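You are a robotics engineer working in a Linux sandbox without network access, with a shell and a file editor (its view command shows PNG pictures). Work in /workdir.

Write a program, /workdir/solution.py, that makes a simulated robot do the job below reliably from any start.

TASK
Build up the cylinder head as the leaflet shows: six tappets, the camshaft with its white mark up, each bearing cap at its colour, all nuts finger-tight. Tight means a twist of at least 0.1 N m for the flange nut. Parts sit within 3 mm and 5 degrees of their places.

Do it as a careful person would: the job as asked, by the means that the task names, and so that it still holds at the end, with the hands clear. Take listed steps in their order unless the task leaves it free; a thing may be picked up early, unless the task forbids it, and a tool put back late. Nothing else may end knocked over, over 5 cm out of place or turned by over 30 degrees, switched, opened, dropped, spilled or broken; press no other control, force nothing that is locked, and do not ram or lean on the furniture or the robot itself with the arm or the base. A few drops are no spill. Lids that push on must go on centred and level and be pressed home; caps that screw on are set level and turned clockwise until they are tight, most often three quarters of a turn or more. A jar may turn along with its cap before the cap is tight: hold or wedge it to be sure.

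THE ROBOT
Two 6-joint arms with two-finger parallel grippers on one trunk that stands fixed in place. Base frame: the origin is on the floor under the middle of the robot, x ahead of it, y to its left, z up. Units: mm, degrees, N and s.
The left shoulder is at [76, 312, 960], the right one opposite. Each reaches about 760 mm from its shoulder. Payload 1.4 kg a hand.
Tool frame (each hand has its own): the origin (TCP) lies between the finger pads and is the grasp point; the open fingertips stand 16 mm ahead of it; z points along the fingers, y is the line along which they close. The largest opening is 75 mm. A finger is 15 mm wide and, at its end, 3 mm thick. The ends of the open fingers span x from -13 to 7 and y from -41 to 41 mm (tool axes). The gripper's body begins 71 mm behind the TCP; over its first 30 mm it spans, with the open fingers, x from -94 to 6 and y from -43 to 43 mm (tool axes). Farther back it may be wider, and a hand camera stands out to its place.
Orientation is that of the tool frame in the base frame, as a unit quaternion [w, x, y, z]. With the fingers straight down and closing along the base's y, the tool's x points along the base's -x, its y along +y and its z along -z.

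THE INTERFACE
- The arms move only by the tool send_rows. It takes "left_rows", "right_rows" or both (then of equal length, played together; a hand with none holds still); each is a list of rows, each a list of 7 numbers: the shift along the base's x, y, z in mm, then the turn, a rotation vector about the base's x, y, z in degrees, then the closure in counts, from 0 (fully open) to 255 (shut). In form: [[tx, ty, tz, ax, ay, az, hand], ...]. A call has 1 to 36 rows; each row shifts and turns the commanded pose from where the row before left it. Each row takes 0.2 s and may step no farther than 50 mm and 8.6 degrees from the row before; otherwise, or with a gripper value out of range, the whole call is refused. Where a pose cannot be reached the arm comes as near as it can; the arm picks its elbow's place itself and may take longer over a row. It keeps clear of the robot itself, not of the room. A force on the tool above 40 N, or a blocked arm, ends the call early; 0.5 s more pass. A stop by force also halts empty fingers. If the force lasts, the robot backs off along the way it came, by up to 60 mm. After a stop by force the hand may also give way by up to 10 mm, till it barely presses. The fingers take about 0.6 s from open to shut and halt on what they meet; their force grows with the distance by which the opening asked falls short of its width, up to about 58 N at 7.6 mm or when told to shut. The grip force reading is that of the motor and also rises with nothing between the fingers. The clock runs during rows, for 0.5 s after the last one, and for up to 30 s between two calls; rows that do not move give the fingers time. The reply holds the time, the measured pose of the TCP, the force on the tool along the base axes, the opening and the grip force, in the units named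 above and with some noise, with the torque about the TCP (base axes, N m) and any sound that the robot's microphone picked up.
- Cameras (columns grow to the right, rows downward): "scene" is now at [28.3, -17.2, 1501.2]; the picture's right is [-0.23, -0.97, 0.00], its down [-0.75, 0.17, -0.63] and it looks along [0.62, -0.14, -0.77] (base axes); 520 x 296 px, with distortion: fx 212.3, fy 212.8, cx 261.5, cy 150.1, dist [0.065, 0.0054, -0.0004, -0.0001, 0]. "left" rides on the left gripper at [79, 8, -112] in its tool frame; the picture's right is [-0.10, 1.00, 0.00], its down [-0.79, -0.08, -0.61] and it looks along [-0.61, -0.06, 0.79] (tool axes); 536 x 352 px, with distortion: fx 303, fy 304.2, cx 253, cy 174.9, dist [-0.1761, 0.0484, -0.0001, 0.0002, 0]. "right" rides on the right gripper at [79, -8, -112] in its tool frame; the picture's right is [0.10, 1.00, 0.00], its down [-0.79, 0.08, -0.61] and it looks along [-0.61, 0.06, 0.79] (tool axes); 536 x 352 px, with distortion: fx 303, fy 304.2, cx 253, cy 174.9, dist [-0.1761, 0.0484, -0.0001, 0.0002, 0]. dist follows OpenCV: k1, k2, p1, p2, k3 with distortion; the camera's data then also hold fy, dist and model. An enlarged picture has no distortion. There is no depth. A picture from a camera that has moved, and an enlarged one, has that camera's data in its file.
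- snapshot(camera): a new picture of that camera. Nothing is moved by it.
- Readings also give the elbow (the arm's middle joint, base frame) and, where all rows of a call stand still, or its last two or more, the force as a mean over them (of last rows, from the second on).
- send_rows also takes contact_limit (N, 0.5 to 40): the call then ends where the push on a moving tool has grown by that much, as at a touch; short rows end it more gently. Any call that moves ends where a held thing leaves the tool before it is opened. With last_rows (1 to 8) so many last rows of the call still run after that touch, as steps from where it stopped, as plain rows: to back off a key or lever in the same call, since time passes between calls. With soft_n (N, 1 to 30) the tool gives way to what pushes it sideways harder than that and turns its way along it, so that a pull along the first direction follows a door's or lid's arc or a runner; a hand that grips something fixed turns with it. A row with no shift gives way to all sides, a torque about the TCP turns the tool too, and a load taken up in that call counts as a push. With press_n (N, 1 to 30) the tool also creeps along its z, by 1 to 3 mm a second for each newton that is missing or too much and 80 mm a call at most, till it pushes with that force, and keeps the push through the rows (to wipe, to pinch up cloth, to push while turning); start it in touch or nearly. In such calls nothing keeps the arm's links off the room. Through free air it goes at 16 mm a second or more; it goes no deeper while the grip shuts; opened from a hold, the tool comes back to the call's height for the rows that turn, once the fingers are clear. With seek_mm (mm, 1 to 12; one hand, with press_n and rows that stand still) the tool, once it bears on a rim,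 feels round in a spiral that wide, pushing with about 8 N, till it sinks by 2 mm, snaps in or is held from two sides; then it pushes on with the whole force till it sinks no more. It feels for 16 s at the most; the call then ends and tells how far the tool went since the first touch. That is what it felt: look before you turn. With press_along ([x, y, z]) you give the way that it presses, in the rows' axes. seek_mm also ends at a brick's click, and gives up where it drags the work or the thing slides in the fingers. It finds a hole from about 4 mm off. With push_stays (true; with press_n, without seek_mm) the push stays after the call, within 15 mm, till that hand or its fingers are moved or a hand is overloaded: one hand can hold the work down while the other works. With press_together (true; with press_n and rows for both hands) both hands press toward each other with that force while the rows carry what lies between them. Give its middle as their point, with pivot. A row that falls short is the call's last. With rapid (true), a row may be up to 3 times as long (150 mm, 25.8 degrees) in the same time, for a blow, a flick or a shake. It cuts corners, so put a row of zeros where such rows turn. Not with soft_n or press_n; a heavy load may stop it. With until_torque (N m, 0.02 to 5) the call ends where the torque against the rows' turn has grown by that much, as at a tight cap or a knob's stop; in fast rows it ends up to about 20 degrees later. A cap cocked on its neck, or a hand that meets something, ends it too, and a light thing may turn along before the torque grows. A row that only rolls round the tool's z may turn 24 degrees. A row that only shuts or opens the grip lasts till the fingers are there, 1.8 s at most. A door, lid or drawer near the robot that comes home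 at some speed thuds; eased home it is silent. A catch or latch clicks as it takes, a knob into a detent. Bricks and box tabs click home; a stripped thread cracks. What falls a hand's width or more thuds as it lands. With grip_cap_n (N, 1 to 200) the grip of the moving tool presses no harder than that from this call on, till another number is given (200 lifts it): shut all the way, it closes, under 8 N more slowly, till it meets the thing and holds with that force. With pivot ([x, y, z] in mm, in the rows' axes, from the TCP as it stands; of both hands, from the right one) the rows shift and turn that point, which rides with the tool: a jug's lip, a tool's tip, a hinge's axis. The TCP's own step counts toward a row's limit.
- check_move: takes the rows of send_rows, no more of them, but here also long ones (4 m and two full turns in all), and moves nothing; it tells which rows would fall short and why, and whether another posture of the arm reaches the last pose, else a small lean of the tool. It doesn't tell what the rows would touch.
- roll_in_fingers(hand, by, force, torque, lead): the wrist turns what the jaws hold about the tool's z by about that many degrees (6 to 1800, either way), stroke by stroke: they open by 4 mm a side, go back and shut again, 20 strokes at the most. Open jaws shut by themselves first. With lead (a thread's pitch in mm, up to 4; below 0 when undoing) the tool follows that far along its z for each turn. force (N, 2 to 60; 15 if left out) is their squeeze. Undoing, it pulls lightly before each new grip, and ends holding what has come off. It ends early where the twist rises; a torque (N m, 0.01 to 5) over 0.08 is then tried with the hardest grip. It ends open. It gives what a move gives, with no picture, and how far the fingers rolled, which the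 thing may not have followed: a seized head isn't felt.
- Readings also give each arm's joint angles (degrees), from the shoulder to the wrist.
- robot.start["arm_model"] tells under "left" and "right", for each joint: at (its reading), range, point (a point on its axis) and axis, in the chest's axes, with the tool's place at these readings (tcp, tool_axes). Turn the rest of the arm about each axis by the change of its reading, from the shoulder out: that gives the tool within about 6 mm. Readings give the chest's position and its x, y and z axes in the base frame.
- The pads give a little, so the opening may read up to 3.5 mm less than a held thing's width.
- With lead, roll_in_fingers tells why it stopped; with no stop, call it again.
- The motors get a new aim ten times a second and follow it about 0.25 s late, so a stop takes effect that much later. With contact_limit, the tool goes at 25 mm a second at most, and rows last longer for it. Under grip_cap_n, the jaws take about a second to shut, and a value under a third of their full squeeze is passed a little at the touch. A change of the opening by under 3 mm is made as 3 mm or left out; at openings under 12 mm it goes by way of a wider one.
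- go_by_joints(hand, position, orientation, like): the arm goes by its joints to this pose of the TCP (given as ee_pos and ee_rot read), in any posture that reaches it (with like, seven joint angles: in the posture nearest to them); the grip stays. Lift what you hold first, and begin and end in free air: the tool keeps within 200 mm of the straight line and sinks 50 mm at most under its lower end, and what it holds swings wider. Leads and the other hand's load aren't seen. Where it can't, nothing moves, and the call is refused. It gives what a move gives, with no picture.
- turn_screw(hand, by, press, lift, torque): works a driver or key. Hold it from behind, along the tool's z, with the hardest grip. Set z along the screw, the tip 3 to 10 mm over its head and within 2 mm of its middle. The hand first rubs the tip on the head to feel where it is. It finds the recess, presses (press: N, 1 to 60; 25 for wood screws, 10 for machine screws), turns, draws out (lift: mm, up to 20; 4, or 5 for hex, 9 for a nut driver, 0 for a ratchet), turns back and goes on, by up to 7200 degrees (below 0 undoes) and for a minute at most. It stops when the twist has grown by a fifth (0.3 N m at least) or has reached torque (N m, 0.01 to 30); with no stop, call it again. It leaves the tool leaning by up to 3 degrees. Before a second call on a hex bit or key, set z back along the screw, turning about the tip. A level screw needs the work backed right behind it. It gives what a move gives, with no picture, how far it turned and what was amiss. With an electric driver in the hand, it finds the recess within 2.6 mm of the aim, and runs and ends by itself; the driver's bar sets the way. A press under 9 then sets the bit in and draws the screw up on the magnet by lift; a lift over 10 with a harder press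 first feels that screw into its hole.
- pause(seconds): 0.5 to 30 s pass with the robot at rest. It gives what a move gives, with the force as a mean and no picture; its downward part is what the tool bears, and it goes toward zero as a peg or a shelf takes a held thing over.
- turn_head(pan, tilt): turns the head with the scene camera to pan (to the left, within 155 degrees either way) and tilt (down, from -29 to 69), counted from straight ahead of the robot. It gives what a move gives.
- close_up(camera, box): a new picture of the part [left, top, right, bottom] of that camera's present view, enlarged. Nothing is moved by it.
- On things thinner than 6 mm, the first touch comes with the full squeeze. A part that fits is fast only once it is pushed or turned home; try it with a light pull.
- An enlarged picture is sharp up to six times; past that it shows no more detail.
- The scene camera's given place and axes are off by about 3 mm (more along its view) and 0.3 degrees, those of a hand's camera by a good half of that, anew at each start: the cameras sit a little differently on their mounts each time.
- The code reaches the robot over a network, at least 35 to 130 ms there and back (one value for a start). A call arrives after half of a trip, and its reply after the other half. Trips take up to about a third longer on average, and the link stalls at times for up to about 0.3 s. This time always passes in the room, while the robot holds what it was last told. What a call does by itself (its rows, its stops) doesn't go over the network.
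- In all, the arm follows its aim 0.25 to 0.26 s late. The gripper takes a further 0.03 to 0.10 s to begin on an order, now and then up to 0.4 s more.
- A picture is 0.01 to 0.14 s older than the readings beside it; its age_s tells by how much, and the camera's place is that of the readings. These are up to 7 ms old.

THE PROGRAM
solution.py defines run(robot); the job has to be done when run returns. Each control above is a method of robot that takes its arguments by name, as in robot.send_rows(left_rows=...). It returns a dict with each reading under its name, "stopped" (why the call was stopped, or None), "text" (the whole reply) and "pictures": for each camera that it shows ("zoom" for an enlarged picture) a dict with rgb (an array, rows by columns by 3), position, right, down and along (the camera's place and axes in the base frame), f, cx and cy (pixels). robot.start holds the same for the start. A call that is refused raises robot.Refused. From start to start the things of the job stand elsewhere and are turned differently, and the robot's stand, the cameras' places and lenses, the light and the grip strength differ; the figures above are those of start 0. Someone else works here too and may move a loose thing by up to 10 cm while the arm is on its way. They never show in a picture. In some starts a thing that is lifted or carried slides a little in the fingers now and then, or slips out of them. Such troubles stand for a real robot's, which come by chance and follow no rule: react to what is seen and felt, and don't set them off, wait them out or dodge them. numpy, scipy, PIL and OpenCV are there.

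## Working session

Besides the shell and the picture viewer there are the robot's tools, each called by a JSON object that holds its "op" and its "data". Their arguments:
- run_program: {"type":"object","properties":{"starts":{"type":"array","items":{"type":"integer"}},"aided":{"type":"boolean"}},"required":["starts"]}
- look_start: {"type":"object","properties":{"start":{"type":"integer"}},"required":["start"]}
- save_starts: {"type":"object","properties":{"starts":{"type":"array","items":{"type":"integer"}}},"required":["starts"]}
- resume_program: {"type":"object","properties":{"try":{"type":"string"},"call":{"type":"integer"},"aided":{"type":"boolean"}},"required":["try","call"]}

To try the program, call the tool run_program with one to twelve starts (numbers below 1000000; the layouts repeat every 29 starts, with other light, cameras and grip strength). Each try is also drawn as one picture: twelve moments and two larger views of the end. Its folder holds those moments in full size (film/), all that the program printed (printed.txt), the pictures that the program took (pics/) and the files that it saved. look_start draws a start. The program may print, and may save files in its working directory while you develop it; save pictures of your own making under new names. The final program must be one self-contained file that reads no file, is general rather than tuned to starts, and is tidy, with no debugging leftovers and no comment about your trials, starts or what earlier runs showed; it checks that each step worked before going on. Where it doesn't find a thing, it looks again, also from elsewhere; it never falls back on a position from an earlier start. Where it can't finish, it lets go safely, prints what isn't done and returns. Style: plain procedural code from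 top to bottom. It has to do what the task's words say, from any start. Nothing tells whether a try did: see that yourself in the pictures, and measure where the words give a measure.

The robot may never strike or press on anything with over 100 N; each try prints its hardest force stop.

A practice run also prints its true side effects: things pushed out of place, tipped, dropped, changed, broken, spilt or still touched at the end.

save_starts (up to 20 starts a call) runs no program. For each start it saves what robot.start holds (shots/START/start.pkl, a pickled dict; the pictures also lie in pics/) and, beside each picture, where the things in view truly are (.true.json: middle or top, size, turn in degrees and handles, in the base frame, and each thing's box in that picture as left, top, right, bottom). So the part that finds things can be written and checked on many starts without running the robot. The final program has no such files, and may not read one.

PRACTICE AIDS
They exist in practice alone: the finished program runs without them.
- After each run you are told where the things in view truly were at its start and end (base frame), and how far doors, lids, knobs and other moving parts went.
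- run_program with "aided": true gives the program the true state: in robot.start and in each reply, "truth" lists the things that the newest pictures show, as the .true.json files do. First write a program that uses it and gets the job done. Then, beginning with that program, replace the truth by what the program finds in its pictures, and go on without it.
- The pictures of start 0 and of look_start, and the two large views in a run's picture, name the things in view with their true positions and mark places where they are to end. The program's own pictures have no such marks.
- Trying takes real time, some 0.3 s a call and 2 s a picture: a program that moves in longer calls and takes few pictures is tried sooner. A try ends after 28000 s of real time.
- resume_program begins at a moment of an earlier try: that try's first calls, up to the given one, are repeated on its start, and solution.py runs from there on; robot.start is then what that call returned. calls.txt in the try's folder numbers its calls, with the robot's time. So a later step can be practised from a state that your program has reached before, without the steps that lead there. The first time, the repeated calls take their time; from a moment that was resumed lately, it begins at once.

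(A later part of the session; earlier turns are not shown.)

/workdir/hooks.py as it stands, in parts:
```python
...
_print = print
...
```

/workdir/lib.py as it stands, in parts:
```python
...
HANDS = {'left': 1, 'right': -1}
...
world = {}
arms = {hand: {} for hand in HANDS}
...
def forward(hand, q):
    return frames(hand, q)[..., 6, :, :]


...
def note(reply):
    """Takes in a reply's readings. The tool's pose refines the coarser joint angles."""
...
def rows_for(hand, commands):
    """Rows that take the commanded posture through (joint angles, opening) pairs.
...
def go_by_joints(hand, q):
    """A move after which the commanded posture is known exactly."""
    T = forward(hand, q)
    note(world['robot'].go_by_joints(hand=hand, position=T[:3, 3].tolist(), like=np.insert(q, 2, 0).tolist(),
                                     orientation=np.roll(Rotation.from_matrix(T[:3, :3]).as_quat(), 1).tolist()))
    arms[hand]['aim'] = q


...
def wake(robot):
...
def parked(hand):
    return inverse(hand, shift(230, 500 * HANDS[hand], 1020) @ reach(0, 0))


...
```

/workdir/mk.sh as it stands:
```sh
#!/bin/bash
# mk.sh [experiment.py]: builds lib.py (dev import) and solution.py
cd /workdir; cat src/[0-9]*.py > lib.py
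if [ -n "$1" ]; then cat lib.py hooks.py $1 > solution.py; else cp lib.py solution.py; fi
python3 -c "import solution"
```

```bash
cd /workdir && cat > exp_k.py <<'E'
def run(robot):
    wake(robot)
    R=world['robot']
    for hand in HANDS: go_by_joints(hand, parked(hand))
    def go(h,cs):
        assert forward(h,np.array(cs))[:,2,3].min()>880
        rows=rows_for(h,[(c,75) for c in cs]); aim=arms[h]['aim']
        r=note(R.send_rows(**{h+'_rows':rows}))
        _print('B' if r['stopped'] else '-',(arms[h]['read']-aim).round(1)[1:4],end=' | ')
    A=np.array([4,66,26,35,78,-10.]); P=parked('right')
    def v(**k):
        q=A.copy()
        for n,x in k.items(): q[int(n[1])-1]=x
        return q
    for tag,h,S,E in (('plain','right',P,A),('left','left',P,v(j1=-15)),('to j1 -40','right',P,v(j1=-40)),('to j1 -15','right',P,v(j1=-15)),('j1 only','right',v(j1=-43),A),('no j1','right',np.r_[4,P[1:]],A),
                    ('j2 only','right',v(j2=20),A),('half','right',(P+A)/2,A),('last fifth','right',(P+4*A)/5,A),('high','right',P,v(j2=40,j4=61)),('plain','right',P,A)):
        _print(tag,end=': ')
        assert min(forward(h,S)[2,3],forward(h,E)[2,3])>880
        go_by_joints(h,S); note(R.pause(seconds=6)); go(h,list(np.linspace(S,E,26)[1:])+[E])
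        for k in range(3): go(h,[arms[h]['aim']])
        _print(); go_by_joints(h,parked(h))
E
./mk.sh exp_k.py
```

```text
(no output)
```

{"op": "run_program", "data": {"starts": [196]}}

```text
start 196: the program ran to its end; ended at 195 s after 79 calls; force stops 0; side effects: none; picture: runs/055_start196/film.png
truly, at the start (base frame, mm): bucket tappet middle [451.0, 192.0, 752.0], turned 42.0 degrees; bucket tappet middle [436.0, 248.0, 752.0], turned -58.0 degrees; bucket tappet middle [466.0, 326.0, 752.0], turned -142.0 degrees; bucket tappet middle [545.0, 206.0, 752.0], turned 158.0 degrees; bucket tappet middle [549.0, 270.0, 752.0], turned -77.0 degrees; bucket tappet middle [593.0, 354.0, 752.0], turned -56.0 degrees; camshaft middle [360.0, -175.0, 775.0], turned -99.0 degrees; red-marked bearing cap middle [610.0, -351.0, 749.0], turned -35.0 degrees; yellow-marked bearing cap middle [503.0, -317.0, 749.0], turned -4.0 degrees; blue-marked bearing cap middle [726.0, -232.0, 749.0], turned 20.0 degrees; flange nut middle [324.0, 144.0, 745.0], turned -29.0 degrees; flange nut middle [320.0, 255.0, 745.0], turned 154.0 degrees; flange nut middle [339.0, 327.0, 745.0], turned -6.0 degrees; flange nut middle [298.0, 36.0, 745.0], turned -62.0 degrees; flange nut middle [496.0, 244.0, 745.0], turned 45.0 degrees; flange nut middle [338.0, 215.0, 745.0], turned -7.0 degrees
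truly, at the end (base frame, mm): bucket tappet middle [451.0, 192.0, 752.0], turned 42.0 degrees; bucket tappet middle [436.0, 248.0, 752.0], turned -58.0 degrees; bucket tappet middle [466.0, 326.0, 752.0], turned -142.0 degrees; bucket tappet middle [545.0, 206.0, 752.0], turned 158.0 degrees; bucket tappet middle [549.0, 270.0, 752.0], turned -77.0 degrees; bucket tappet middle [593.0, 354.0, 752.0], turned -56.0 degrees; camshaft middle [360.0, -175.0, 775.0], turned -99.0 degrees; red-marked bearing cap middle [610.0, -351.0, 749.0], turned -35.0 degrees; yellow-marked bearing cap middle [503.0, -317.0, 749.0], turned -4.0 degrees; blue-marked bearing cap middle [726.0, -232.0, 749.0], turned 20.0 degrees; flange nut middle [324.0, 144.0, 745.0], turned -29.0 degrees; flange nut middle [320.0, 255.0, 745.0], turned 154.0 degrees; flange nut middle [339.0, 327.0, 745.0], turned -6.0 degrees; flange nut middle [298.0, 36.0, 745.0], turned -62.0 degrees; flange nut middle [338.0, 215.0, 745.0], turned -7.0 degrees; camshaft cradle middle [358.0, -189.0, 757.0], turned -99.0 degrees
plain: B [ 1.8 -0.4  1.8] | - [ 1.8 -0.4  1.6] | - [ 1.8 -0.4  1.5] | - [ 1.8 -0.4  1.5] | 
left: - [-1.9  1.9  0.9] | - [-1.9  1.9  0.9] | - [-1.9  1.8  0.9] | - [-1.9  1.8  0.9] | 
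to j1 -40: B [ 0.9 -2.3  2.2] | - [ 1.2 -3.7  2.6] | - [ 1.2 -3.2  2.6] | - [ 1.2 -3.2  2.6] | 
to j1 -15: B [ 0.1 -0.1  1.3] | - [-0.5  0.5  0.7] | - [-0.5  0.7  0.7] | - [-0.5  1.   0.7] | 
j1 only: - [ 2.  -0.6  0.9] | - [ 1.8 -0.6  0.6] | - [ 1.8 -0.5  0.6] | - [ 1.8 -0.5  0.6] | 
no j1: B [ 3.7 -2.4  3.8] | B [ 4.5 -4.6  5.1] | - [ 4.4 -4.6  4.8] | - [ 4.4 -4.5  4.8] | 
j2 only: - [ 1.7 -2.4  2.4] | - [ 2.2 -2.7  1.8] | - [ 2.2 -2.2  1.8] | - [ 2.2 -2.2  1.8] | 
half: - [-1.2  1.  -0.3] | - [-1.2  1.3 -0.4] | - [-1.2  1.5 -0.4] | - [-1.2  1.5 -0.4] | 
last fifth: - [-1.9  1.   0.1] | - [-1.9  1.   0.1] | - [-1.9  1.   0.1] | - [-1.9  1.   0. ] | 
high: - [ 2.8 -2.6  3. ] | - [ 2.3 -3.2  2. ] | - [ 2.3 -3.1  2. ] | - [ 2.2 -2.7  2. ] | 
plain: B [-2.3  2.8 -1.6] | - [-1.   1.2 -0.2] | - [-1.   1.2 -0.2] | - [-1.1  1.7 -0.2] |
```

```bash
cd /workdir && ls && wc -l src/*.py && cat mk.sh && cat src/2_move.py
```

```text
ba0.py
ba1.py
ba2.py
ba3.py
base.py
dev.py
devlib.py
dig.py
dig2.py
dv.py
ed.py
exp_0.py
exp_a.py
exp_b.py
exp_c.py
exp_d.py
exp_drop.py
exp_e.py
exp_f.py
exp_g.py
exp_h.py
exp_i.py
exp_j.py
exp_k.py
exp_l.py
exp_m.py
exp_n.py
exp_p.py
exp_r.py
exp_t.py
fric.py
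geo.py
hooks.py
ik.py
kin.py
lg.py
lib.py
mk.sh
mkres.py
mont.py
pics
plot.py
py
runs
shots
solution.py
src
start0
summ.py
tmp
  202 src/1_kin.py
  214 src/2_move.py
  211 src/3_see.py
  228 src/4_models.py
   86 src/5_survey.py
  242 src/5b_parts.py
  315 src/6_plan.py
  233 src/7_handle.py
   91 src/8_nuts.py
  171 src/9_job.py
 1993 total
#!/bin/bash
# mk.sh [experiment.py]: builds lib.py (dev import) and solution.py
cd /workdir; cat src/[0-9]*.py > lib.py
if [ -n "$1" ]; then cat lib.py hooks.py $1 > solution.py; else cp lib.py solution.py; fi
python3 -c "import solution"


# ---------------------------------------------------------------- moving
# Each joint is a spring that sticks until its command leads it by a degree or so. All
# moves are therefore made in joint angles, with that lead added, and only then turned
# into rows. The smallest steps are made by short kicks, or by a shaking that dies away.

STIFFNESS = np.array([1.4, 1.4, 1.4, 0.175, 0.175, 0.175])
LEAD = np.array([0.3, 1.45, 0.6, 0.7, 0.65, 0.5])
KICK = np.array([0.75, 2.2, 1.2, 1.1, 1.2, 0.8])
SHAKEN = np.array([True, False, False, False, True, True])
BACKLASH = np.array([0.15, 0, 0, 0, 0.12, 0.1])
HEAVY = 0.3


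def read_pose(reply, hand):
    T = shift(reply[hand + '_ee_pos'])
    T[:3, :3] = Rotation.from_quat(np.roll(reply[hand + '_ee_rot'], -1)).as_matrix()
    return T


def note(reply):
    """Takes in a reply's readings. The tool's pose refines the coarser joint angles."""
    for hand, arm in arms.items():
        q = np.delete(reply[hand + '_joint angles'], 2)
        weight = np.array([1 / 0.08] * 3 + [1 / 0.06] * 3)
        A = np.vstack([jacobian(hand, q) * weight[:, None], np.eye(6) / 0.03])
        miss = step_between(forward(hand, q), read_pose(reply, hand)) * weight
        q = arm['read'] = q + np.linalg.lstsq(A, np.r_[miss, np.zeros(6)], rcond=None)[0]
        q = np.clip(arm.get('q', q), q - BACKLASH, q + BACKLASH)
        keep = np.ones(30)
        keep[LOCAL] = np.exp(-np.abs(q - arm.get('q', q)).sum() / 12)
        arm['errors'] = arm['errors'] * keep
        arm['doubt'] = arm['doubt'] * np.outer(keep, keep) + np.diag((1 - keep ** 2) * ERROR_SPREAD ** 2)
        arm.update(q=q, gap=reply[hand + '_finger_gap'], force=np.array(reply[hand + '_wrist_force']))
    return reply


def hold(hand, part):
    arms[hand].update(part=part, load=KINDS[part['kind']]['kg'] if part else 0)


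def rows_for(hand, commands):
    """Rows that take the commanded posture through (joint angles, opening) pairs.

    The robot rounds each row, so what is lost by that is carried on to the next."""
    arm, rows = arms[hand], []
    for q, gap in commands:
        probe = forward(hand, np.linspace(arm['aim'], q, 6))
        steps = np.array([step_between(a, b) for a, b in zip(probe, probe[1:])])
        longest = 5 * max(np.linalg.norm(steps[:, :3], axis=1).max() / 45, np.linalg.norm(steps[:, 3:], axis=1).max() / 8)
        poses = forward(hand, np.linspace(arm['aim'], q, int(longest) + 2))
        for a, b in zip(poses, poses[1:]):
            step = step_between(a, b) + arm['owed']
            row = np.r_[step[:3].round(1), step[3:].round(2)]
            rows.append([*row.tolist(), int(round(np.clip(255 * (1 - gap / OPEN), 0, 255)))])
            arm['owed'] = step - row
        arm['aim'], arm['asked'] = q, gap
    return rows


def send(hand, commands, **options):
    """Runs the commands, and makes sure that they ran out and that nothing was lost."""
    arm = arms[hand]
    if not np.isfinite([q for q, _ in commands]).all():
        raise Trouble('the %s arm cannot reach that far' % hand)
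    rows = rows_for(hand, commands)
    for first in range(0, len(rows), 36):
        reply = note(world['robot'].send_rows(**{hand + '_rows': rows[first:first + 36]}, **options))
        stop = reply['stopped'] or 'out of reach' * ('out of reach' in reply['text'])
        if stop:
            arm['aim'] = arm['read']
        part = arm['part']
        if part and ('left the tool' in stop or arm['gap'] < 0.6 * KINDS[part['kind']]['width']):
            hold(hand, None)
            raise Trouble('the %s has slipped out' % part['name'])
        if stop:
            raise Trouble('the %s arm did not get there: %s' % (hand, stop))


def lead_for(hand, q, force, point):
    """The lead with which the joints exert a force (N) at a point of the tool."""
    return np.degrees(jacobian(hand, q, point)[:3].T @ force) / 1000 / STIFFNESS


def resting(hand, q):
    """The command that holds a posture with no joint about to slip."""
    arm = arms[hand]
    return q + arm['lead'].mean(0) + lead_for(hand, q, (0, 0, 9.81 * arm['load']), arm['load_at'])


def slackened(hand, q):
    """The resting command, let down a little where it would lead so far that the arm counted as blocked."""
    command = resting(hand, q)
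    lead = np.linalg.norm((forward(hand, command) - forward(hand, q))[:3, 3])
    return command + np.clip((lead - 66) / 22, 0, 0.6) * LEAD * (0, 1, 1, 1, 0, 0)


def follow(hand, path, gap=None, free=True, rest=1, regrip=None, **options):
    """Follows a path of motor angles; in free air it also learns each joint's lead.

    The fingers go to `regrip` before the arm starts, or to `gap` while it moves."""
    arm = arms[hand]
    wanted, path = path, list(np.clip(path, np.minimum(LOW + 1, arm['q']), np.maximum(HIGH - 1, arm['q'])))
    if not (np.abs(np.subtract(wanted, path)) < 4).all():
        raise Trouble('the %s arm cannot reach that far' % hand)
    ways = np.diff([arm['q']] + list(path), axis=0)
    commands = [resting(hand, q) + np.clip(way / 0.05, -1, 1) * (arm['lead'][1] - arm['lead'][0]) / 2 for q, way in zip(path, ways)]
    gap = next(value for value in (regrip, gap, arm['asked']) if value is not None)
    commands += commands[-1:] * rest
    if arm['load'] > HEAVY:
        commands += [commands[-1], slackened(hand, path[-1])]
    send(hand, [(q, gap) for q in [arm['aim']] * (regrip is not None) + commands], **options)
    for j in np.flatnonzero(np.abs(ways[-3:].sum(0)) > 1.5) if free else ():
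        arm['lead'][int(ways[-1, j] > 0), j] += np.clip(0.3 * (path[-1][j] - arm['q'][j]), -0.25, 0.25)
    usual = np.array([-LEAD, LEAD])
    arm['lead'] = np.clip(arm['lead'], usual - 0.9 * LEAD, usual + 0.9 * LEAD)


def calm(hand):
    """Waits till an arm has stopped swinging."""
    arm = arms[hand]
    for _ in range(6):
        before = tool_pose(hand)
        send(hand, [(arm['aim'], arm['asked'])])
        if np.linalg.norm((tool_pose(hand) - before)[:3, 3]) < 0.6:
            return


def straight(start, end, stride):
    """Poses along the straight way to `end`, at most `stride` mm apart."""
    step = step_between(start, end)
    n = int(max(np.linalg.norm(step[:3]), 6 * np.linalg.norm(step[3:])) / stride) + 1
    return np.array([shift(start[:3, 3]) @ pose(step * k / n) @ shift(-start[:3, 3]) @ start for k in range(1, n + 1)])


def line(hand, T, stride=20, **options):
    """Moves the tool along a straight line to the pose T."""
    follow(hand, list(joints_for(hand, straight(tool_pose(hand), T, stride))), **options)


def nudge(hand, change):
    """Turns the joints by small angles, and learns from how far they went."""
    arm = arms[hand]
    goal, way, side = arm['q'] + change, np.sign(change), (change > 0).astype(int)
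    shaken = (change != 0) & SHAKEN
    kicked = (change != 0) & ~SHAKEN & (np.abs(change) < 0.7)
    commands = np.tile(resting(hand, goal - change * kicked), (17 if shaken.any() else 5, 1))
    commands[-1] = slackened(hand, goal - change * kicked)
    commands[:4] += ~kicked * ~shaken * way * (arm['lead'][1] - arm['lead'][0]) / 2
    commands[0] += kicked * way * (arm['kick'][side, range(6)] + np.abs(change) / 0.42)
    for k, size in enumerate(np.linspace(1.8, 0.8, len(commands) - 1)):
        commands[k] += shaken * KICK * size * np.cos(np.radians(90 * k + np.array((0, 0, 0, 0, 0, 90))))
    send(hand, [(command, arm['asked']) for command in commands])
    arm['q'] = np.where(shaken, arm['read'], arm['q'])
    for j, (short, went) in enumerate(zip(goal - arm['q'], arm['q'] - goal + change)):
        if SHAKEN[j]:
            arm['lead'][:, j] += 0.6 * shaken[j] * np.clip(short, -0.4, 0.4)
        elif not change[j] or (kicked[j] and way[j] * went < -0.1):
            arm['lead'][:, j] -= 0.8 * np.clip(went, -0.4, 0.4)
        elif kicked[j]:
            arm['kick'][side[j], j] = np.clip(arm['kick'][side[j], j] + 1.4 * way[j] * short, 0.4 * KICK[j], 2 * KICK[j])
        else:
            arm['lead'][:, j] += np.roll((0.6, 0.3), side[j]) * np.clip(short, -0.8, 0.8)


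def miss_at(hand, T, point, glide):
    """What a point of the tool lacks to its place in pose T, and how the joints mend that.

    With `glide`, the height apart, it is what would be lacking after the shoulder alone
    had brought the point down."""
    miss = step_between(tool_pose(hand) @ shift(point), T @ shift(point))
    J = np.kron(np.eye(2), world['base'][:3, :3]) @ jacobian(hand, arms[hand]['q'], point)
    slide = np.eye(6) - glide * np.outer(J[:, 1] / J[2, 1] * (1, 1, 0, 1, 1, 1), (0, 0, 1, 0, 0, 0))
    return slide @ miss, slide @ J


def settle(hand, T, slack, point=(0, 0, 0), hover=0, tries=8):
    """Nudges as few joints as will do till the tool is at pose T, or hovers that high over it.

    `slack` is what is allowed along each axis and about each. Returns the miss in slacks.
    The elbow is kept from drifting toward full stretch."""
    jitter = np.array([0.07, 0.25, 0.5, 0.1, 0.07, 0.12])
    slack, least = np.array(slack, float), np.inf
    elbow = np.nan_to_num(joints_for(hand, shift(0, 0, hover) @ T)[2], nan=LOW[2])
    for attempt in range(tries + 1):
        miss, J = miss_at(hand, T, point, hover > 0)
        miss, J = (miss + (0, 0, hover, 0, 0, 0)) / slack, J / slack[:, None]
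        size = np.linalg.norm(miss)
        least = min(least, size)
        if size < 1 or size > least + 3 or attempt == tries:
            return size
        miss, J = np.r_[miss, (elbow - arms[hand]['q'][2]) / 3], np.vstack([J, np.eye(6)[2] / 3])
        options = []
        for used in np.array(list(itertools.product((False, True), repeat=6)))[1:]:
            change = np.zeros(6)
            change[used] = np.linalg.lstsq(J[:, used], miss, rcond=None)[0]
            cost = ((J @ change - miss) ** 2).sum() + ((J * used * (jitter + 0.1 * np.abs(change))) ** 2).sum()
            options.append((cost + min(joint_room(arms[hand]['q'] + change), 0) ** 2, change))
        nudge(hand, min(options, key=lambda option: option[0])[1])


def go_by_joints(hand, q):
    """A move after which the commanded posture is known exactly."""
    T = forward(hand, q)
    note(world['robot'].go_by_joints(hand=hand, position=T[:3, 3].tolist(), like=np.insert(q, 2, 0).tolist(),
                                     orientation=np.roll(Rotation.from_matrix(T[:3, :3]).as_quat(), 1).tolist()))
    arms[hand]['aim'] = q


def set_fingers(hand, gap, force=None):
    options = {} if force is None else {'grip_cap_n': force}
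    send(hand, [(arms[hand]['aim'], gap)], **options)
    return arms[hand]['gap']
```

```bash
cd /workdir && cat src/9_job.py && cat src/8_nuts.py
```

```text
# ---------------------------------------------------------------- the job

STEPS = ([('tappet', (0, y)) for y in BORES] + [('camshaft', (0, 0))] + [(colour + ' cap', (0, y)) for colour, y in BEARINGS.items()]
         + [('nut', (x, BEARINGS[colour])) for colour in ('yellow', 'red', 'blue') for x in (STUD_X, -STUD_X)])
HIDING_PLACES = [(105, 70), (105, -70)] + [(x, y) for y in (220, -220, 0, 420, -420) for x in (-170, 0, 170) if y or x < 0]


def mishaps():
    """What can end a step; a ValueError comes from a fit or a posture that has no solution."""
    return Trouble, ValueError, world['robot'].Refused


def park(*hands):
    for hand in hands:
        if np.abs(arms[hand]['q'] - parked(hand)).max() > 8:
            travel(hand, parked(hand))
            go_by_joints(hand, parked(hand))


def clear_for(hand):
    park(*set(HANDS) - {hand})


def get_bearings(hand):
    """Learns an arm's errors from two looks at the head, with the arm well short of its full length."""
    s, seen = HANDS[hand], 0
    for place, azimuth in (((-70, 70 * s, 110), -25), ((-40, 60 * s, 90), -60), ((-90, 30 * s, 110), -40), ((-60, 90 * s, 130), -50)):
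        ways = [shift(place) @ spin(2, azimuth * s) @ shift(-back, 0, 0) @ reach(0, 25) for back in range(0, 240, 10)]
        ways = joints_for(hand, np.array(ways))
        follow(hand, [ways[np.minimum(joint_room(ways), 22).argmax()]], 30)
        calm(hand)
        seen += sight_head(hand, [take(hand)], 18 if seen else 45) > 0.4
        if seen == 2:
            return park(hand)
    raise Trouble('the %s hand does not see the head' % hand)


def get_ready():
    for hand in HANDS:
        go_by_joints(hand, parked(hand))
    find_head()
    survey()
    for hand in HANDS:
        find_fingers(hand)
        get_bearings(hand)


def loose(name):
    return [part for part in world['parts'] if part['name'] == name and part['state'] == 'loose']


def search(name):
    """Looks for a missing part with the hands' cameras: behind the head, and everywhere if there is no other like it."""
    known = loose(name)
    for spot in HIDING_PLACES[:2 if known else None]:
        hand, q = vantage(spot)
        if hand:
            clear_for(hand)
            travel(hand, q, OPEN)
            view = take(hand)
            sight_head(hand, [view])
            guesses = [(score, middle(kind_of(hinted), tries[0]), view, None) for score, hinted, tries, _ in recognise([view])
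                       if hinted != 'camshaft' and (hinted == 'nut') == (name == 'nut')]
            if not loose(name) and name != 'camshaft':
                find_fallen(name, guesses)
            if len(loose(name)) > len(known):
                return loose(name)[len(known):]
    return known


def bring(parts, place):
    """Brings one of the parts to a place on the head, by way of the table where it needs another grip."""
    mouth = shift(*place, KINDS[parts[0]['kind']]['mouth'])
    for _ in range(12):
        upright = [part for part in parts if stands(part)]
        cost, *plan = rescue([part for part in parts if not stands(part) and part['kind'] != 'camshaft'])
        if upright and cost == np.inf:
            cost, *plan = route(upright, mouth)
        if cost == np.inf:
            break
        part, hand, turn, grip, spots = plan
        clear_for(hand)
        if not pick(hand, part, turn, grip):
            continue
        if spots:
            put_down(hand, spots)
            continue
        insert(hand, mouth)
        world['parts'] = [other for other in world['parts'] if other is not part]
        return
    raise Trouble('no hand can bring the %s to its place' % parts[0]['name'])


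def is_seated(part, within):
    """Whether a part is seen to lie within that distance of its place, and the camshaft with its mark up."""
    off = step_between(shift(*part['place'], KINDS[part['kind']]['seat']), part['pose'])
    return np.linalg.norm(off[:3]) < within and (part['kind'] != 'camshaft' or np.linalg.norm(off[3:]) < 3.5)


def make_safe():
    """Puts down whatever is held, and takes both hands clear."""
    for hand, arm in arms.items():
        for _ in range(3):
            try:
                if arm['part']:
                    lift(hand)
                    put_down(hand, free_spots(arm['part']))
                elif np.abs(arm['q'] - parked(hand)).max() > 8:
                    set_fingers(hand, min(OPEN, arm['gap'] + 14))
                    lift(hand, 48)
                park(hand)
                break
            except mishaps() as trouble:
                print('While clearing away:', trouble)


def install(name, place):
    """Keeps at one part until the scene camera shows it in its place."""
    before, tight, fruitless, presses = view_of_head(), name != 'nut', 0, 0
    for attempt in range(16):
        try:
            park(*HANDS)
            part = newly_at(name, place, before, view_of_head()) if attempt else None
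            if attempt and not part:
                survey()
            world['parts'] = [other for other in world['parts'] if other.get('place') != place or other['state'] == 'fitted'] + [part] * bool(part)
            if not part:
                parts = search(name) if name in missing() and (attempt % 4 < 2 or not loose(name)) else loose(name)
                if not parts:
                    fruitless += 1
                    world['failures'].clear()
                    raise Trouble('no %s is to be found' % name)
                bring(parts, place)
            elif tight and is_seated(part, 2.5 + presses / 2):
                part.update(state='fitted', pose=shift(*place, KINDS[part['kind']]['seat']))
                return
            elif name == 'nut':
                tighten(part)
                tight = True
            elif name != 'camshaft' and part['pose'][2, 3] < KINDS[part['kind']]['mouth'] - 2 and presses < 4:
                presses += 1
                press_home(part, 3 + 3 * presses)
            else:
                bring([part], place)
        except mishaps() as trouble:
            print('At the %s: %s' % (name, trouble))
            make_safe()
            if any(arm['part'] for arm in arms.values()) or fruitless > 2:
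                break
    raise Trouble('the %s could not be fitted' % name)


def run(robot):
    wake(robot)
    done = 0
    try:
        get_ready()
        for name, place in STEPS:
            if done and kind_of(name) != kind_of(STEPS[done - 1][0]):
                survey()
            install(name, place)
            done += 1
    except mishaps() as trouble:
        print('Giving up:', trouble)
        make_safe()
    for name, place in STEPS[done:]:
        print('Not done: the %s at %s on the head' % (name, place))
    if done == len(STEPS):
        print('The head is built up and all nuts are tight.')


# ---------------------------------------------------------------- turning the nuts
# The fingers hold the nut while the whole hand swings round the stud, stroke by stroke.

PITCH, NUT_OPENING, TWIST = 1.25, 28, 0.2


def stroke_for(part):
    """The hand, its grip and the first and last azimuth of the handiest stroke round a nut."""
    x, y = part['place']
    around = [(T, solid) for T, solid in obstacles(part) if solid[:2] != (x, y) or solid[6] != STUD_TOP]
    azimuths, options = np.arange(170, -171, -5.0), []
    for hand, tilt in itertools.product(HANDS, TILTS):
        poses = shift(x, y, KINDS['nut']['seat']) @ spin(2, azimuths) @ pinch(4, tilt)
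        costs = np.max([pose_costs(hand, shift(0, 0, up) @ poses, NUT_OPENING, around, 3, 14 - up) for up in (0, 7)], 0)
        for span in (120, 60, 55, 50, 45, 40, 35):
            worst = np.lib.stride_tricks.sliding_window_view(costs, span // 5 + 1).max(1)
            first = azimuths[worst.argmin()]
            cost = 3 * worst.min() + 1500 / span + 4 * (span % 60 > 0) + 0.15 * abs(tilt - 10)
            options.append((cost, hand, pinch(4, tilt), first, first - span))
    cost, *stroke = cheapest(options)
    if cost == np.inf:
        raise Trouble('no hand can turn the %s' % part['name'])
    return stroke


def nut_height(hand, part, heights):
    """Measures the height of a nut on its stud, near one of the heights; the first if it does not show."""
    view = take(hand, (*part['place'], np.mean(heights) + 5), 100)
    masked = dict(view, barred=view['barred'].copy())
    bar(masked, shift(*part['place'], 0), [(0, 0, 0, 0, 7, min(heights), max(heights) + 10)])
    sight_head(hand, [masked])
    fits = [fit([dict(view, pose=camera_pose(hand))], nut_model, shift(*part['place'], height) @ turn,
                spread(0.5, 0.5, 3, 2, 2, 20), blurs=(8, 5, 3, 1.7, 1)) for height in heights for turn in turns_of('nut')]
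    T, _, support = max(fits, key=lambda result: result[2])
    return T[2, 3] if support > 0.3 else heights[0]


def tighten(part):
    """Runs a nut down its stud until it stands on the cap and has twice resisted the fingers."""
    hand, grip, first, last = stroke_for(part)
    arm, seat, height, offset = arms[hand], KINDS['nut']['seat'], part['pose'][2, 3], np.zeros(3)

    def at(azimuth):
        return shift(*part['place'], max(height - 2, seat + 0.4)) @ spin(2, azimuth) @ grip

    def swing(start, end, stride, aside=(0, 0, 0), **options):
        azimuths = np.linspace(start, end, int(np.ceil(abs(end - start) / stride)) + 1)[1:]
        follow(hand, list(joints_for(hand, shift(aside) @ at(azimuths))), free=False, **options)

    def stroke():
        """Turns the nut once. Tells why that ended early, if it did."""
        gently = height - PITCH * (first - last) / 360 < seat + 0.5
        try:
            swing(first, last, 4 if gently else 7, regrip=0, grip_cap_n=40, **({'until_torque': TWIST} if gently else {}))
        except Trouble as stop:
            if 'torque' not in str(stop) and 'left the tool' not in str(stop):
                raise
            return str(stop)
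        return ''

    world['failures'].append((hand, at(first)))
    travel(hand, over(hand, at(first), 26), NUT_OPENING)
    find_head_again(hand)
    height = nut_height(hand, part, [height])
    line(hand, at(first), 5)
    resisted, missed, unseen = 0, 0, np.inf
    for _ in range(int(4500 / (first - last))):
        if unseen >= 350 or height < seat + 1:
            height, unseen = nut_height(hand, part, [height]), 0
        if resisted >= 2 and height < seat + 1:
            world['failures'].pop()
            return lift(hand)
        settle(hand, at(first), (4, 4, 2.8, 6, 6, 12), PADS, tries=2)
        stop = stroke()
        reached = np.clip(heading(tool_pose(hand) @ inv(grip)), last, first - 1)
        if 9 < arm['gap'] < 16.8:
            resisted = (resisted + ('torque' in stop)) * bool(stop)
            height, unseen = max(seat, height - PITCH * (first - reached) / 360), unseen + first - last
        else:
            missed, unseen = missed + 1, np.inf
        if stop:
            set_fingers(hand, NUT_OPENING)
            go_by_joints(hand, resting(hand, arm['q']))
        swing(reached, first, 7, offset, regrip=NUT_OPENING)
        if not stop:
            offset = np.clip(offset + 0.7 * miss_at(hand, at(first), PADS, False)[0][:3], -6, 6)
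        if missed > 5:
            break
    raise Trouble('the %s does not become tight' % part['name'])
```

```bash
cd /workdir && cat src/6_plan.py
```

```text
# ---------------------------------------------------------------- keeping clear

def block(a, b, spacing):
    """Points on the faces of the box with these opposite corners."""
    grid = np.stack(np.meshgrid(*[np.linspace(p, q, int(abs(p - q) / spacing) + 2) for p, q in zip(a, b)], indexing='ij'), -1)
    on_face = np.ones(grid.shape[:3], bool)
    on_face[1:-1, 1:-1, 1:-1] = False
    return grid[on_face]


def finger_points(gap, spacing):
    """Points round the sections of both fingers."""
    rows = []
    for z in np.r_[np.arange(15, -20, -spacing), np.arange(-20, -71, -2 * spacing)]:
        back, front, thick = (np.interp(-z, [-section[0] for section in FINGER], [section[k] for section in FINGER]) for k in (1, 2, 3))
        ring = np.array([(back, 0, z), (back, thick, z), (front, thick, z), (front, 0, z), (back, 0, z)]) + (0, gap / 2, 0)
        step = spacing * (1 if z > -20 else 2)
        for a, b, apart in zip(ring, ring[1:], (5, step, 5, 2 * step)):
            rows.append(np.linspace(a, b, int(np.linalg.norm(b - a) / apart) + 1, endpoint=False))
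    return np.vstack(rows + [row * (1, -1, 1) for row in rows])


BODY = np.vstack([block((-94, -43, -101), (6, 43, -71), 14), block((-84, -40, -205), (-4, 40, -101), 25)])
CAMERA = np.vstack([block((0, -5, -140), (75, 5, -120), 7.6),
                    apply(shift(79, 0, -112) @ spin(1, -37.6), block((-12.5, -12.5, -25), (12.5, 12.5, 0), 6.3))])


def obstacles(without=None):
    """Everything that stands about, as pairs of a pose and a solid."""
    things = [(np.eye(4), HEAD_SOLIDS)] + list(world['fixtures'].values())
    things += [bulk(part) for part in world['parts'] if part is not without and part['state'] != 'held']
    return [(T, solid) for T, solids in things for solid in solids]


def clearance(points, around, thinnest=0):
    """For each set of points, its least distance (up to 30 mm) from the obstacles.

    These count as `thinnest` in radius at least, so that none slips between the points."""
    points = points.astype(np.float32)
    room = np.full(len(points), 30, np.float32)
    low, high = points.min(0), points.max(0)
    for T, (x, y, a, b, radius, bottom, top) in around:
        centre, radius = apply(T, (x, y, top)).astype(np.float32), max(radius, thinnest - max(a, b))
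        extent = np.abs(T[:2, :2]) @ (a, b) + radius + 30
        near = (low[:, 2] < centre[2] + 30) & (low[:, :2] < centre[:2] + extent).all(1) & (high[:, :2] > centre[:2] - extent).all(1)
        if near.any():
            local = points[:, near] - centre
            flat = np.maximum(np.abs(local[..., :2] @ T[:2, :2].astype(np.float32)) - np.float32((a, b)), 0)
            room = np.minimum(room, np.maximum(np.hypot(flat[..., 0], flat[..., 1]) - radius, local[..., 2]).min(1))
    return room


def hand_room(hand, poses, gap, around, spacing):
    """Clearance of the hand at these tool poses. The fingertips may come near the table."""
    bodies = ((apply(poses, BODY), 10), (apply(poses @ spin(2, 5.8 * HANDS[hand]), CAMERA), 0))
    room = np.min([np.minimum(clearance(body, around, thinnest), body[..., 2].min(1) - TABLE) for body, thinnest in bodies], 0) - 3
    fingers = apply(poses[room > 0], finger_points(gap, spacing))
    if len(fingers):
        room[room > 0] = np.min([room[room > 0], clearance(fingers, around), 8 * (fingers[..., 2].min(1) - TABLE)], 0)
    return room


def rising(hand, q, stride=20):
    """Postures ever higher than q: straight up while the arm is long enough, then by the shoulder."""
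    path = [q]
    for _ in range(12):
        up = joints_for(hand, shift(0, 0, stride) @ tool_pose(hand, path[-1]))
        path.append(up if joint_room(up) > 3 and up[2] > LOW[2] + 10 else path[-1] - (0, stride / 8, 0, 0, 0, 0))
    return path


def over(hand, T, height):
    """The posture that high over the tool pose T."""
    q = joints_for(hand, T)
    if joint_room(q) < 1:
        raise Trouble('the %s arm cannot reach that far' % hand)
    return rising(hand, q, height / 4)[4]


def lift(hand, height=32):
    follow(hand, rising(hand, arms[hand]['q'], height / 4)[1:5], free=False)


def travel(hand, goal, gap=None):
    """Goes to a posture by the lowest way that is well clear of everything."""
    arm, around = arms[hand], obstacles()
    up, down = rising(hand, arm['q']), rising(hand, goal)
    best = (-np.inf,)
    for a, b in sorted(itertools.product((0, 1, 2, 4, 6, 9, 12), repeat=2), key=sum):
        poses = tool_pose(hand, np.linspace(up[a], down[b], int(np.abs(up[a] - down[b]).max() / 2.5) + 2))
        room = hand_room(hand, poses, max(arm['gap'], gap or 0), around, 8).min()
        if arm['part']:
            load = apply(poses @ arm['held'], np.vstack(hulls(arm['part']['kind'])))
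            room = min(room, clearance(load, around).min(), load[..., 2].min() - TABLE)
        best = max(best, (room, a, b))
        if room > 20:
            break
    room, a, b = best
    if room < 3:
        raise Trouble('the %s hand has no clear way' % hand)
    if a:
        follow(hand, up[1:a + 1], rest=0)
    slowing = [up[a] + share * (down[b] - up[a]) for share in (0.85, 0.93, 0.98) if np.abs(down[b] - up[a]).max() > 12]
    follow(hand, slowing + down[b::-1], gap)
    calm(hand)


# ---------------------------------------------------------------- choosing grips

def pinch(lowest, tilt, turn=0):
    """Tool pose that puts the fingertips over a point, their lowest corner at this height."""
    t = np.radians(tilt)
    return shift(0, 0, lowest + 5.6 * (np.cos(t) + abs(np.sin(t)))) @ reach(turn, tilt) @ shift(-0.3, 0, -9.4)


TILTS = (-20, -10, 0, 10, 20, 30, 38, 45, 50, 55)
# How deep a part is guided into its place before it is let go, and what it costs to make do with less.
SINKS = {'tappet': ((7, 0), (4, 4), (1, 11)), 'nut': ((2, 0),), 'cap': ((22, 0), (14, 4)), 'camshaft': ((7, 0),)}


def grips(kind):
    """Ways to hold a part: the tool's pose in its frame, how deep it is guided in, and a cost."""
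    steep = {tilt: max(0, tilt - 30) ** 2 / 40 for tilt in TILTS}
    if kind == 'tappet':
        return [(pinch(lowest, tilt), sink, cost + abs(tilt - 10) / 25 + steep[tilt] / 4) for tilt in TILTS
                for lowest, (sink, cost) in zip((13, 16, 18), SINKS[kind])] + [
            (pinch(lowest, tilt) @ shift(0, 0, -2.5), 1, 19) for lowest, tilt in ((17.5, 58), (19, 60))]
    if kind == 'nut':
        return [(pinch(4, tilt), 2, abs(tilt - 10) / 8 + steep[tilt] / 2) for tilt in TILTS]
    if kind == 'cap':
        return [(shift(np.clip((tilt - 21) / 6, -4, 3), 0, 0) @ pinch(9, tilt), sink, cost + abs(tilt - 10) / 12 + steep[tilt])
                for tilt in TILTS for sink, cost in SINKS[kind]]
    return [(shift(0, 40, 0) @ spin(1, roll) @ pinch(-7, tilt, turn), 7, abs(tilt - 20) / 12 + abs(roll) / 12)
            for tilt in range(-10, 45, 10) for roll in range(-50, 51, 10) for turn in (-90, 90)]


def sag(hand, q, kg):
    """How far a load draws the hand down."""
    torques = gravity_torques(hand, q, 1) - gravity_torques(hand, q, 0)
    return kg * np.radians(torques ** 2 / STIFFNESS).sum(-1) / 0.00981


def pose_costs(hand, poses, gap, around, spacing, rise, kg=0):
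    """How awkward tool poses are, by the joints' and the hand's room; inf where they can't be had."""
    cost, q, raised = np.full(poses.shape[:-2], np.inf), joints_for(hand, poses), joints_for(hand, shift(0, 0, rise) @ poses)
    joints = np.minimum(joint_room(q), joint_room(raised) + 3)
    ok = joints > 5
    if ok.any():
        room = hand_room(hand, poses[ok], gap, around, spacing)
        stretch = (45 / (np.minimum(q, raised)[ok, 2] - 14)) ** 4 + (sag(hand, q[ok], kg) / 25) ** 2
        cost[ok] = np.where(room > 0.5, 12 / np.maximum(room, 0.5), np.inf) + 40 / joints[ok] + stretch
    for other, failed in world['failures']:
        cost += 10 * (other == hand) * (np.linalg.norm((poses - failed) * (1, 1, 1, 0.015), axis=(-1, -2)) < 0.5)
    return cost


def attitudes(kind, task):
    """Turns under which a part may be taken, put down or fitted, with their costs."""
    if kind == 'camshaft':
        ways = [(0, 0, 0)]
    elif kind == 'cap':
        ways = [(end + askew, 0, abs(askew) / 4) for end in (0, 180) for askew in ((0, -15, 15, -30, 30) if task == 'take' else (0,))]
    else:
        rolls = (0, -4, 4) if (kind, task) == ('tappet', 'fit') else (0,)
        ways = [(turn, roll, abs(roll) / 2) for turn in range(0, 360, 10) for roll in rolls]
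    turn, roll, cost = np.array(ways, float).T
    return spin(2, turn) @ spin(0, roll), cost


def width_of(kind, grip):
    """How wide a part is between the fingers, and how wide they open to take it."""
    width, pads = KINDS[kind]['width'], apply(grip, PADS)
    play = KINDS[kind]['opening'] - width
    if kind == 'cap':
        width, play = (np.abs(grip[:3, 1]) @ (66, 12, 13.5), play) if abs(pads[0]) < 15 else (np.abs(grip[:3, 1]).sum() * 14 + 4, 15)
    if kind == 'tappet' and abs(pads[2] - 12) > 13.5:
        play = 11
    return width, min(OPEN, width + play)


def grip_costs(hand, part, T, task, ways):
    """For each way to hold a part at pose T, its least cost and the part's turn for that."""
    kg, (turns, extra) = KINDS[part['kind']]['kg'], attitudes(part['kind'], task)
    turned = shift(T[:3, 3]) @ turns @ shift(-T[:3, 3]) @ T
    poses = np.array([shift(0, 0, -sink * (task == 'fit')) @ turned @ grip for grip, sink, _ in ways])
    width, opening = width_of(part['kind'], ways[0][0])
    if task == 'fit':
        cost = pose_costs(hand, poses, width, obstacles(part), 2, ways[0][1] + 12, kg) + extra + [[way[2]] for way in ways]
    else:
        cost = pose_costs(hand, poses, opening, obstacles(part), 6, 25, kg) + extra
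    return cost.min(1), inv(T) @ turned[cost.argmin(1)]


def free_spots(part):
    """Poses at which a part could wait on the table, the handiest first."""
    if part['kind'] == 'camshaft':
        return []
    grid = apply(world['base'], [(x, y, 0) for x in range(270, 560, 45) for y in range(-330, 331, 55)])
    grid[:, 2] = TABLE
    ring = arc((0, 0, 0), 35 if part['kind'] == 'cap' else 15, 8)[:, :3]
    around = obstacles(part)
    spots = [spot for spot in grid if spot[0] > FRONT_EDGE + 55 and clearance((spot + ring)[None], around)[0] > 25]
    spots.sort(key=lambda spot: np.linalg.norm(apply(inv(world['base']), spot)[:2] * (1, 0.6) - (370, 0)))
    return [shift(spot) @ spin(2, turn) for spot in spots[:14] for turn in ((0, 45, 90, 135) if part['kind'] == 'cap' else (0,))]


def cheapest(plans):
    """A plan is a cost, a part, a hand, the part's turn in the grip, the grip, and spots on
    the table where the part is to be put down for another grip, if there is need of that."""
    return min(plans, key=lambda plan: plan[0], default=(np.inf,))


def route(parts, mouth):
    """The easiest plan to bring one of the standing parts to the pose `mouth`."""
    ways = grips(parts[0]['kind'])
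    fitting = {hand: 2 * grip_costs(hand, parts[0], mouth, 'fit', ways)[0] for hand in HANDS}
    taking = [(part, hand, *grip_costs(hand, part, part['pose'], 'take', ways)) for part in parts for hand in HANDS]
    taking = [(part, hand, costs + 6 * misses_at(part['kind'], part['pose']), turns) for part, hand, costs, turns in taking]
    plans = [((costs + fitting[hand])[k], part, hand, turns[k], ways[k][0], [])
             for part, hand, costs, turns in taking for k in [(costs + fitting[hand]).argmin()]]
    least, spots = min(costs.min() for costs in fitting.values()), free_spots(parts[0])
    for spot in spots if cheapest(plans)[0] > least + 12 else ():
        there = {hand: grip_costs(hand, parts[0], spot, 'put', ways)[0] for hand in HANDS}
        onward = 4 + min((there[hand] + fitting[hand]).min() for hand in HANDS)
        plans += [((costs + there[hand])[k] + onward + 8 * part.get('moves', 0), part, hand, turns[k], ways[k][0], [spot] + spots)
                  for part, hand, costs, turns in taking for k in [(costs + there[hand]).argmin()]]
    if spots and cheapest(plans)[0] > least + 30:
        cost, part, *rest = rescue(parts)
        plans.append((cost + least + 22 + 8 * part.get('moves', 0), part, *rest))
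    return cheapest(plans)


# A fallen part is set upright by taking it with the hand tilted one way and letting it go with the hand tilted the other.
TIPS = np.arange(-40, 56, 5)


def still_to_do(kind, T):
    """The cost of what is left to do to a part that is let go in pose T."""
    return np.interp(lean(T), (0, 35, 60, 90, 120, 180), (0, 10, 45, 40, 55, 80)) + 60 * np.abs(T[..., 2, 0]) * (kind == 'cap')


def holds_on(kind, T):
    """Where a part at pose T may be pinched: the point and the hand's azimuth. An upright cap can be had by either post too."""
    at = apply(T, (0, 0, 3)) if kind == 'nut' else middle(kind, T)
    if kind in ROUND:
        on_end = not 30 < lean(T) < 150
        return [(at, bearing(T[:2, 0 if on_end else 2]) + turn) for turn in range(0, 360, 5 if on_end else 90)]
    posts = [(apply(T, (x, 0, 9)), heading(T) + turn + askew) for x, turn in ((-26, 0), (26, 180)) for askew in range(-36, 37, 12)]
    return [(at, heading(T) + turn) for turn in range(0, 360, 90)] + posts * bool(lean(T) < 12)


def any_grip(hand, part, T):
    """The grip from which a part, lying at pose T, is best set upright, after its cost."""
    kind, around, floor = part['kind'], obstacles(part), floor_of(part['kind'], T)
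    tips, options = np.radians(TIPS), []
    camera_clear = np.minimum(TABLE + 2.8 * (TIPS - 52), apply(T, hull(kind))[:, 2].max() - 6)
    for least in (1.5, 20) if kind == 'tappet' and not 30 < lean(T) < 150 else (1.5,):
        for at, azimuth in holds_on(kind, T):
            lowest = np.maximum(np.maximum(floor + least, camera_clear), at[2] - 5.6 * (np.cos(tips) + np.abs(np.sin(tips))))
            poses = shift(*at[:2], 0) @ spin(2, azimuth) @ np.array([pinch(low, tilt) for low, tilt in zip(lowest, TIPS)])
            ways = inv(T) @ poses
            askew = {'tappet': 30 * ways[:, 2, 1], 'cap': 20 * ways[:, 0, 1] * ways[:, 1, 1], 'nut': 0}[kind]
            costs = pose_costs(hand, poses, width_of(kind, ways[0])[1], around, 4, 25) + least + np.abs(askew)
            costs += still_to_do(kind, reach(0, TIPS[1:-2, None]) @ inv(ways)).min(0)
            options.append((costs.min(), ways[costs.argmin()]))
        if np.isfinite(cheapest(options)[0]):
            break
    return cheapest(options)


def rescue(parts):
    """The easiest plan to take one of the parts in any way, and leave it on a free spot as nearly upright as can be."""
    return cheapest([(cost, part, hand, np.eye(4), grip, free_spots(part)) for part in parts for hand in HANDS
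                     for cost, grip in [any_grip(hand, part, part['pose'])]])


def laid(kind, held, tilt):
    """The pose of a held part when the hand, at this tilt, lowers it onto a level face at the origin."""
    T = reach(0, tilt) @ held
    lowest = min(floor_of(kind, T), -pinch(1, tilt)[2, 3])
    return shift(*-middle(kind, T)[:2], -lowest) @ T


def landing(hand, spots):
    """The best pose in which to let the held part go, on the first spot if that is handy; else where it was taken."""
    part, held = arms[hand]['part'], arms[hand]['held']
    kind, options = part['kind'], []
    lies = np.array([np.eye(4)] + [laid(kind, held, tilt) for tilt in TIPS] * bool(spots))
    for rank, spot in enumerate(spots):
        poses = spot @ attitudes(kind, 'put')[0][:, None] @ lies
        costs = pose_costs(hand, shift(0, 0, 2) @ poses @ inv(held), width_of(kind, inv(held))[1], obstacles(), 6, 25)
        costs += still_to_do(kind, lies) + 2 * (lean(lies) > 0) + 6 * (rank > 0)
        options += [(row.min(), T[row.argmin()]) for row, T in zip(costs, poses) if np.isfinite(row.min())]
        if any(cost < 12 for cost, _ in options):
            break
    options.sort(key=lambda option: option[0])
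    if options and lean(options[0][1]) > 40:
        options = [(cost + min(min(any_grip(other, part, T)[0] for other in HANDS), 200), T) for cost, T in options[:150:3]]
    return min(options, key=lambda option: option[0], default=(0, part['pose']))[1]


def vantage(spot):
    """The hand and posture from which a camera best looks past the head at a spot on the table."""
    ways = np.array([shift(*spot, TABLE) @ reach(azimuth, tilt) @ shift(-np.array(ahead)) for azimuth in range(-90, 91, 15)
                     for tilt in range(-20, 41, 10) for ahead in ((-40, 0, 190), (-15, 0, 140), (-90, 0, 190))])
    options = []
    for hand in HANDS:
        eyes = (ways @ arms[hand]['mount'])[:, :3, 3]
        hidden = [behind_head((*spot, TABLE - 25), eye) for eye in eyes]
        costs = 3 * pose_costs(hand, ways, OPEN, obstacles(), 8, 20) + np.linalg.norm(eyes[:, :2] - spot, axis=1) / 30 + 50 * np.array(hidden)
        options.append((costs.min(), hand, joints_for(hand, ways[costs.argmin()])))
    cost, hand, q = min(options, key=lambda option: option[0])
    return (hand, q) if cost < 50 else (None, None)
```

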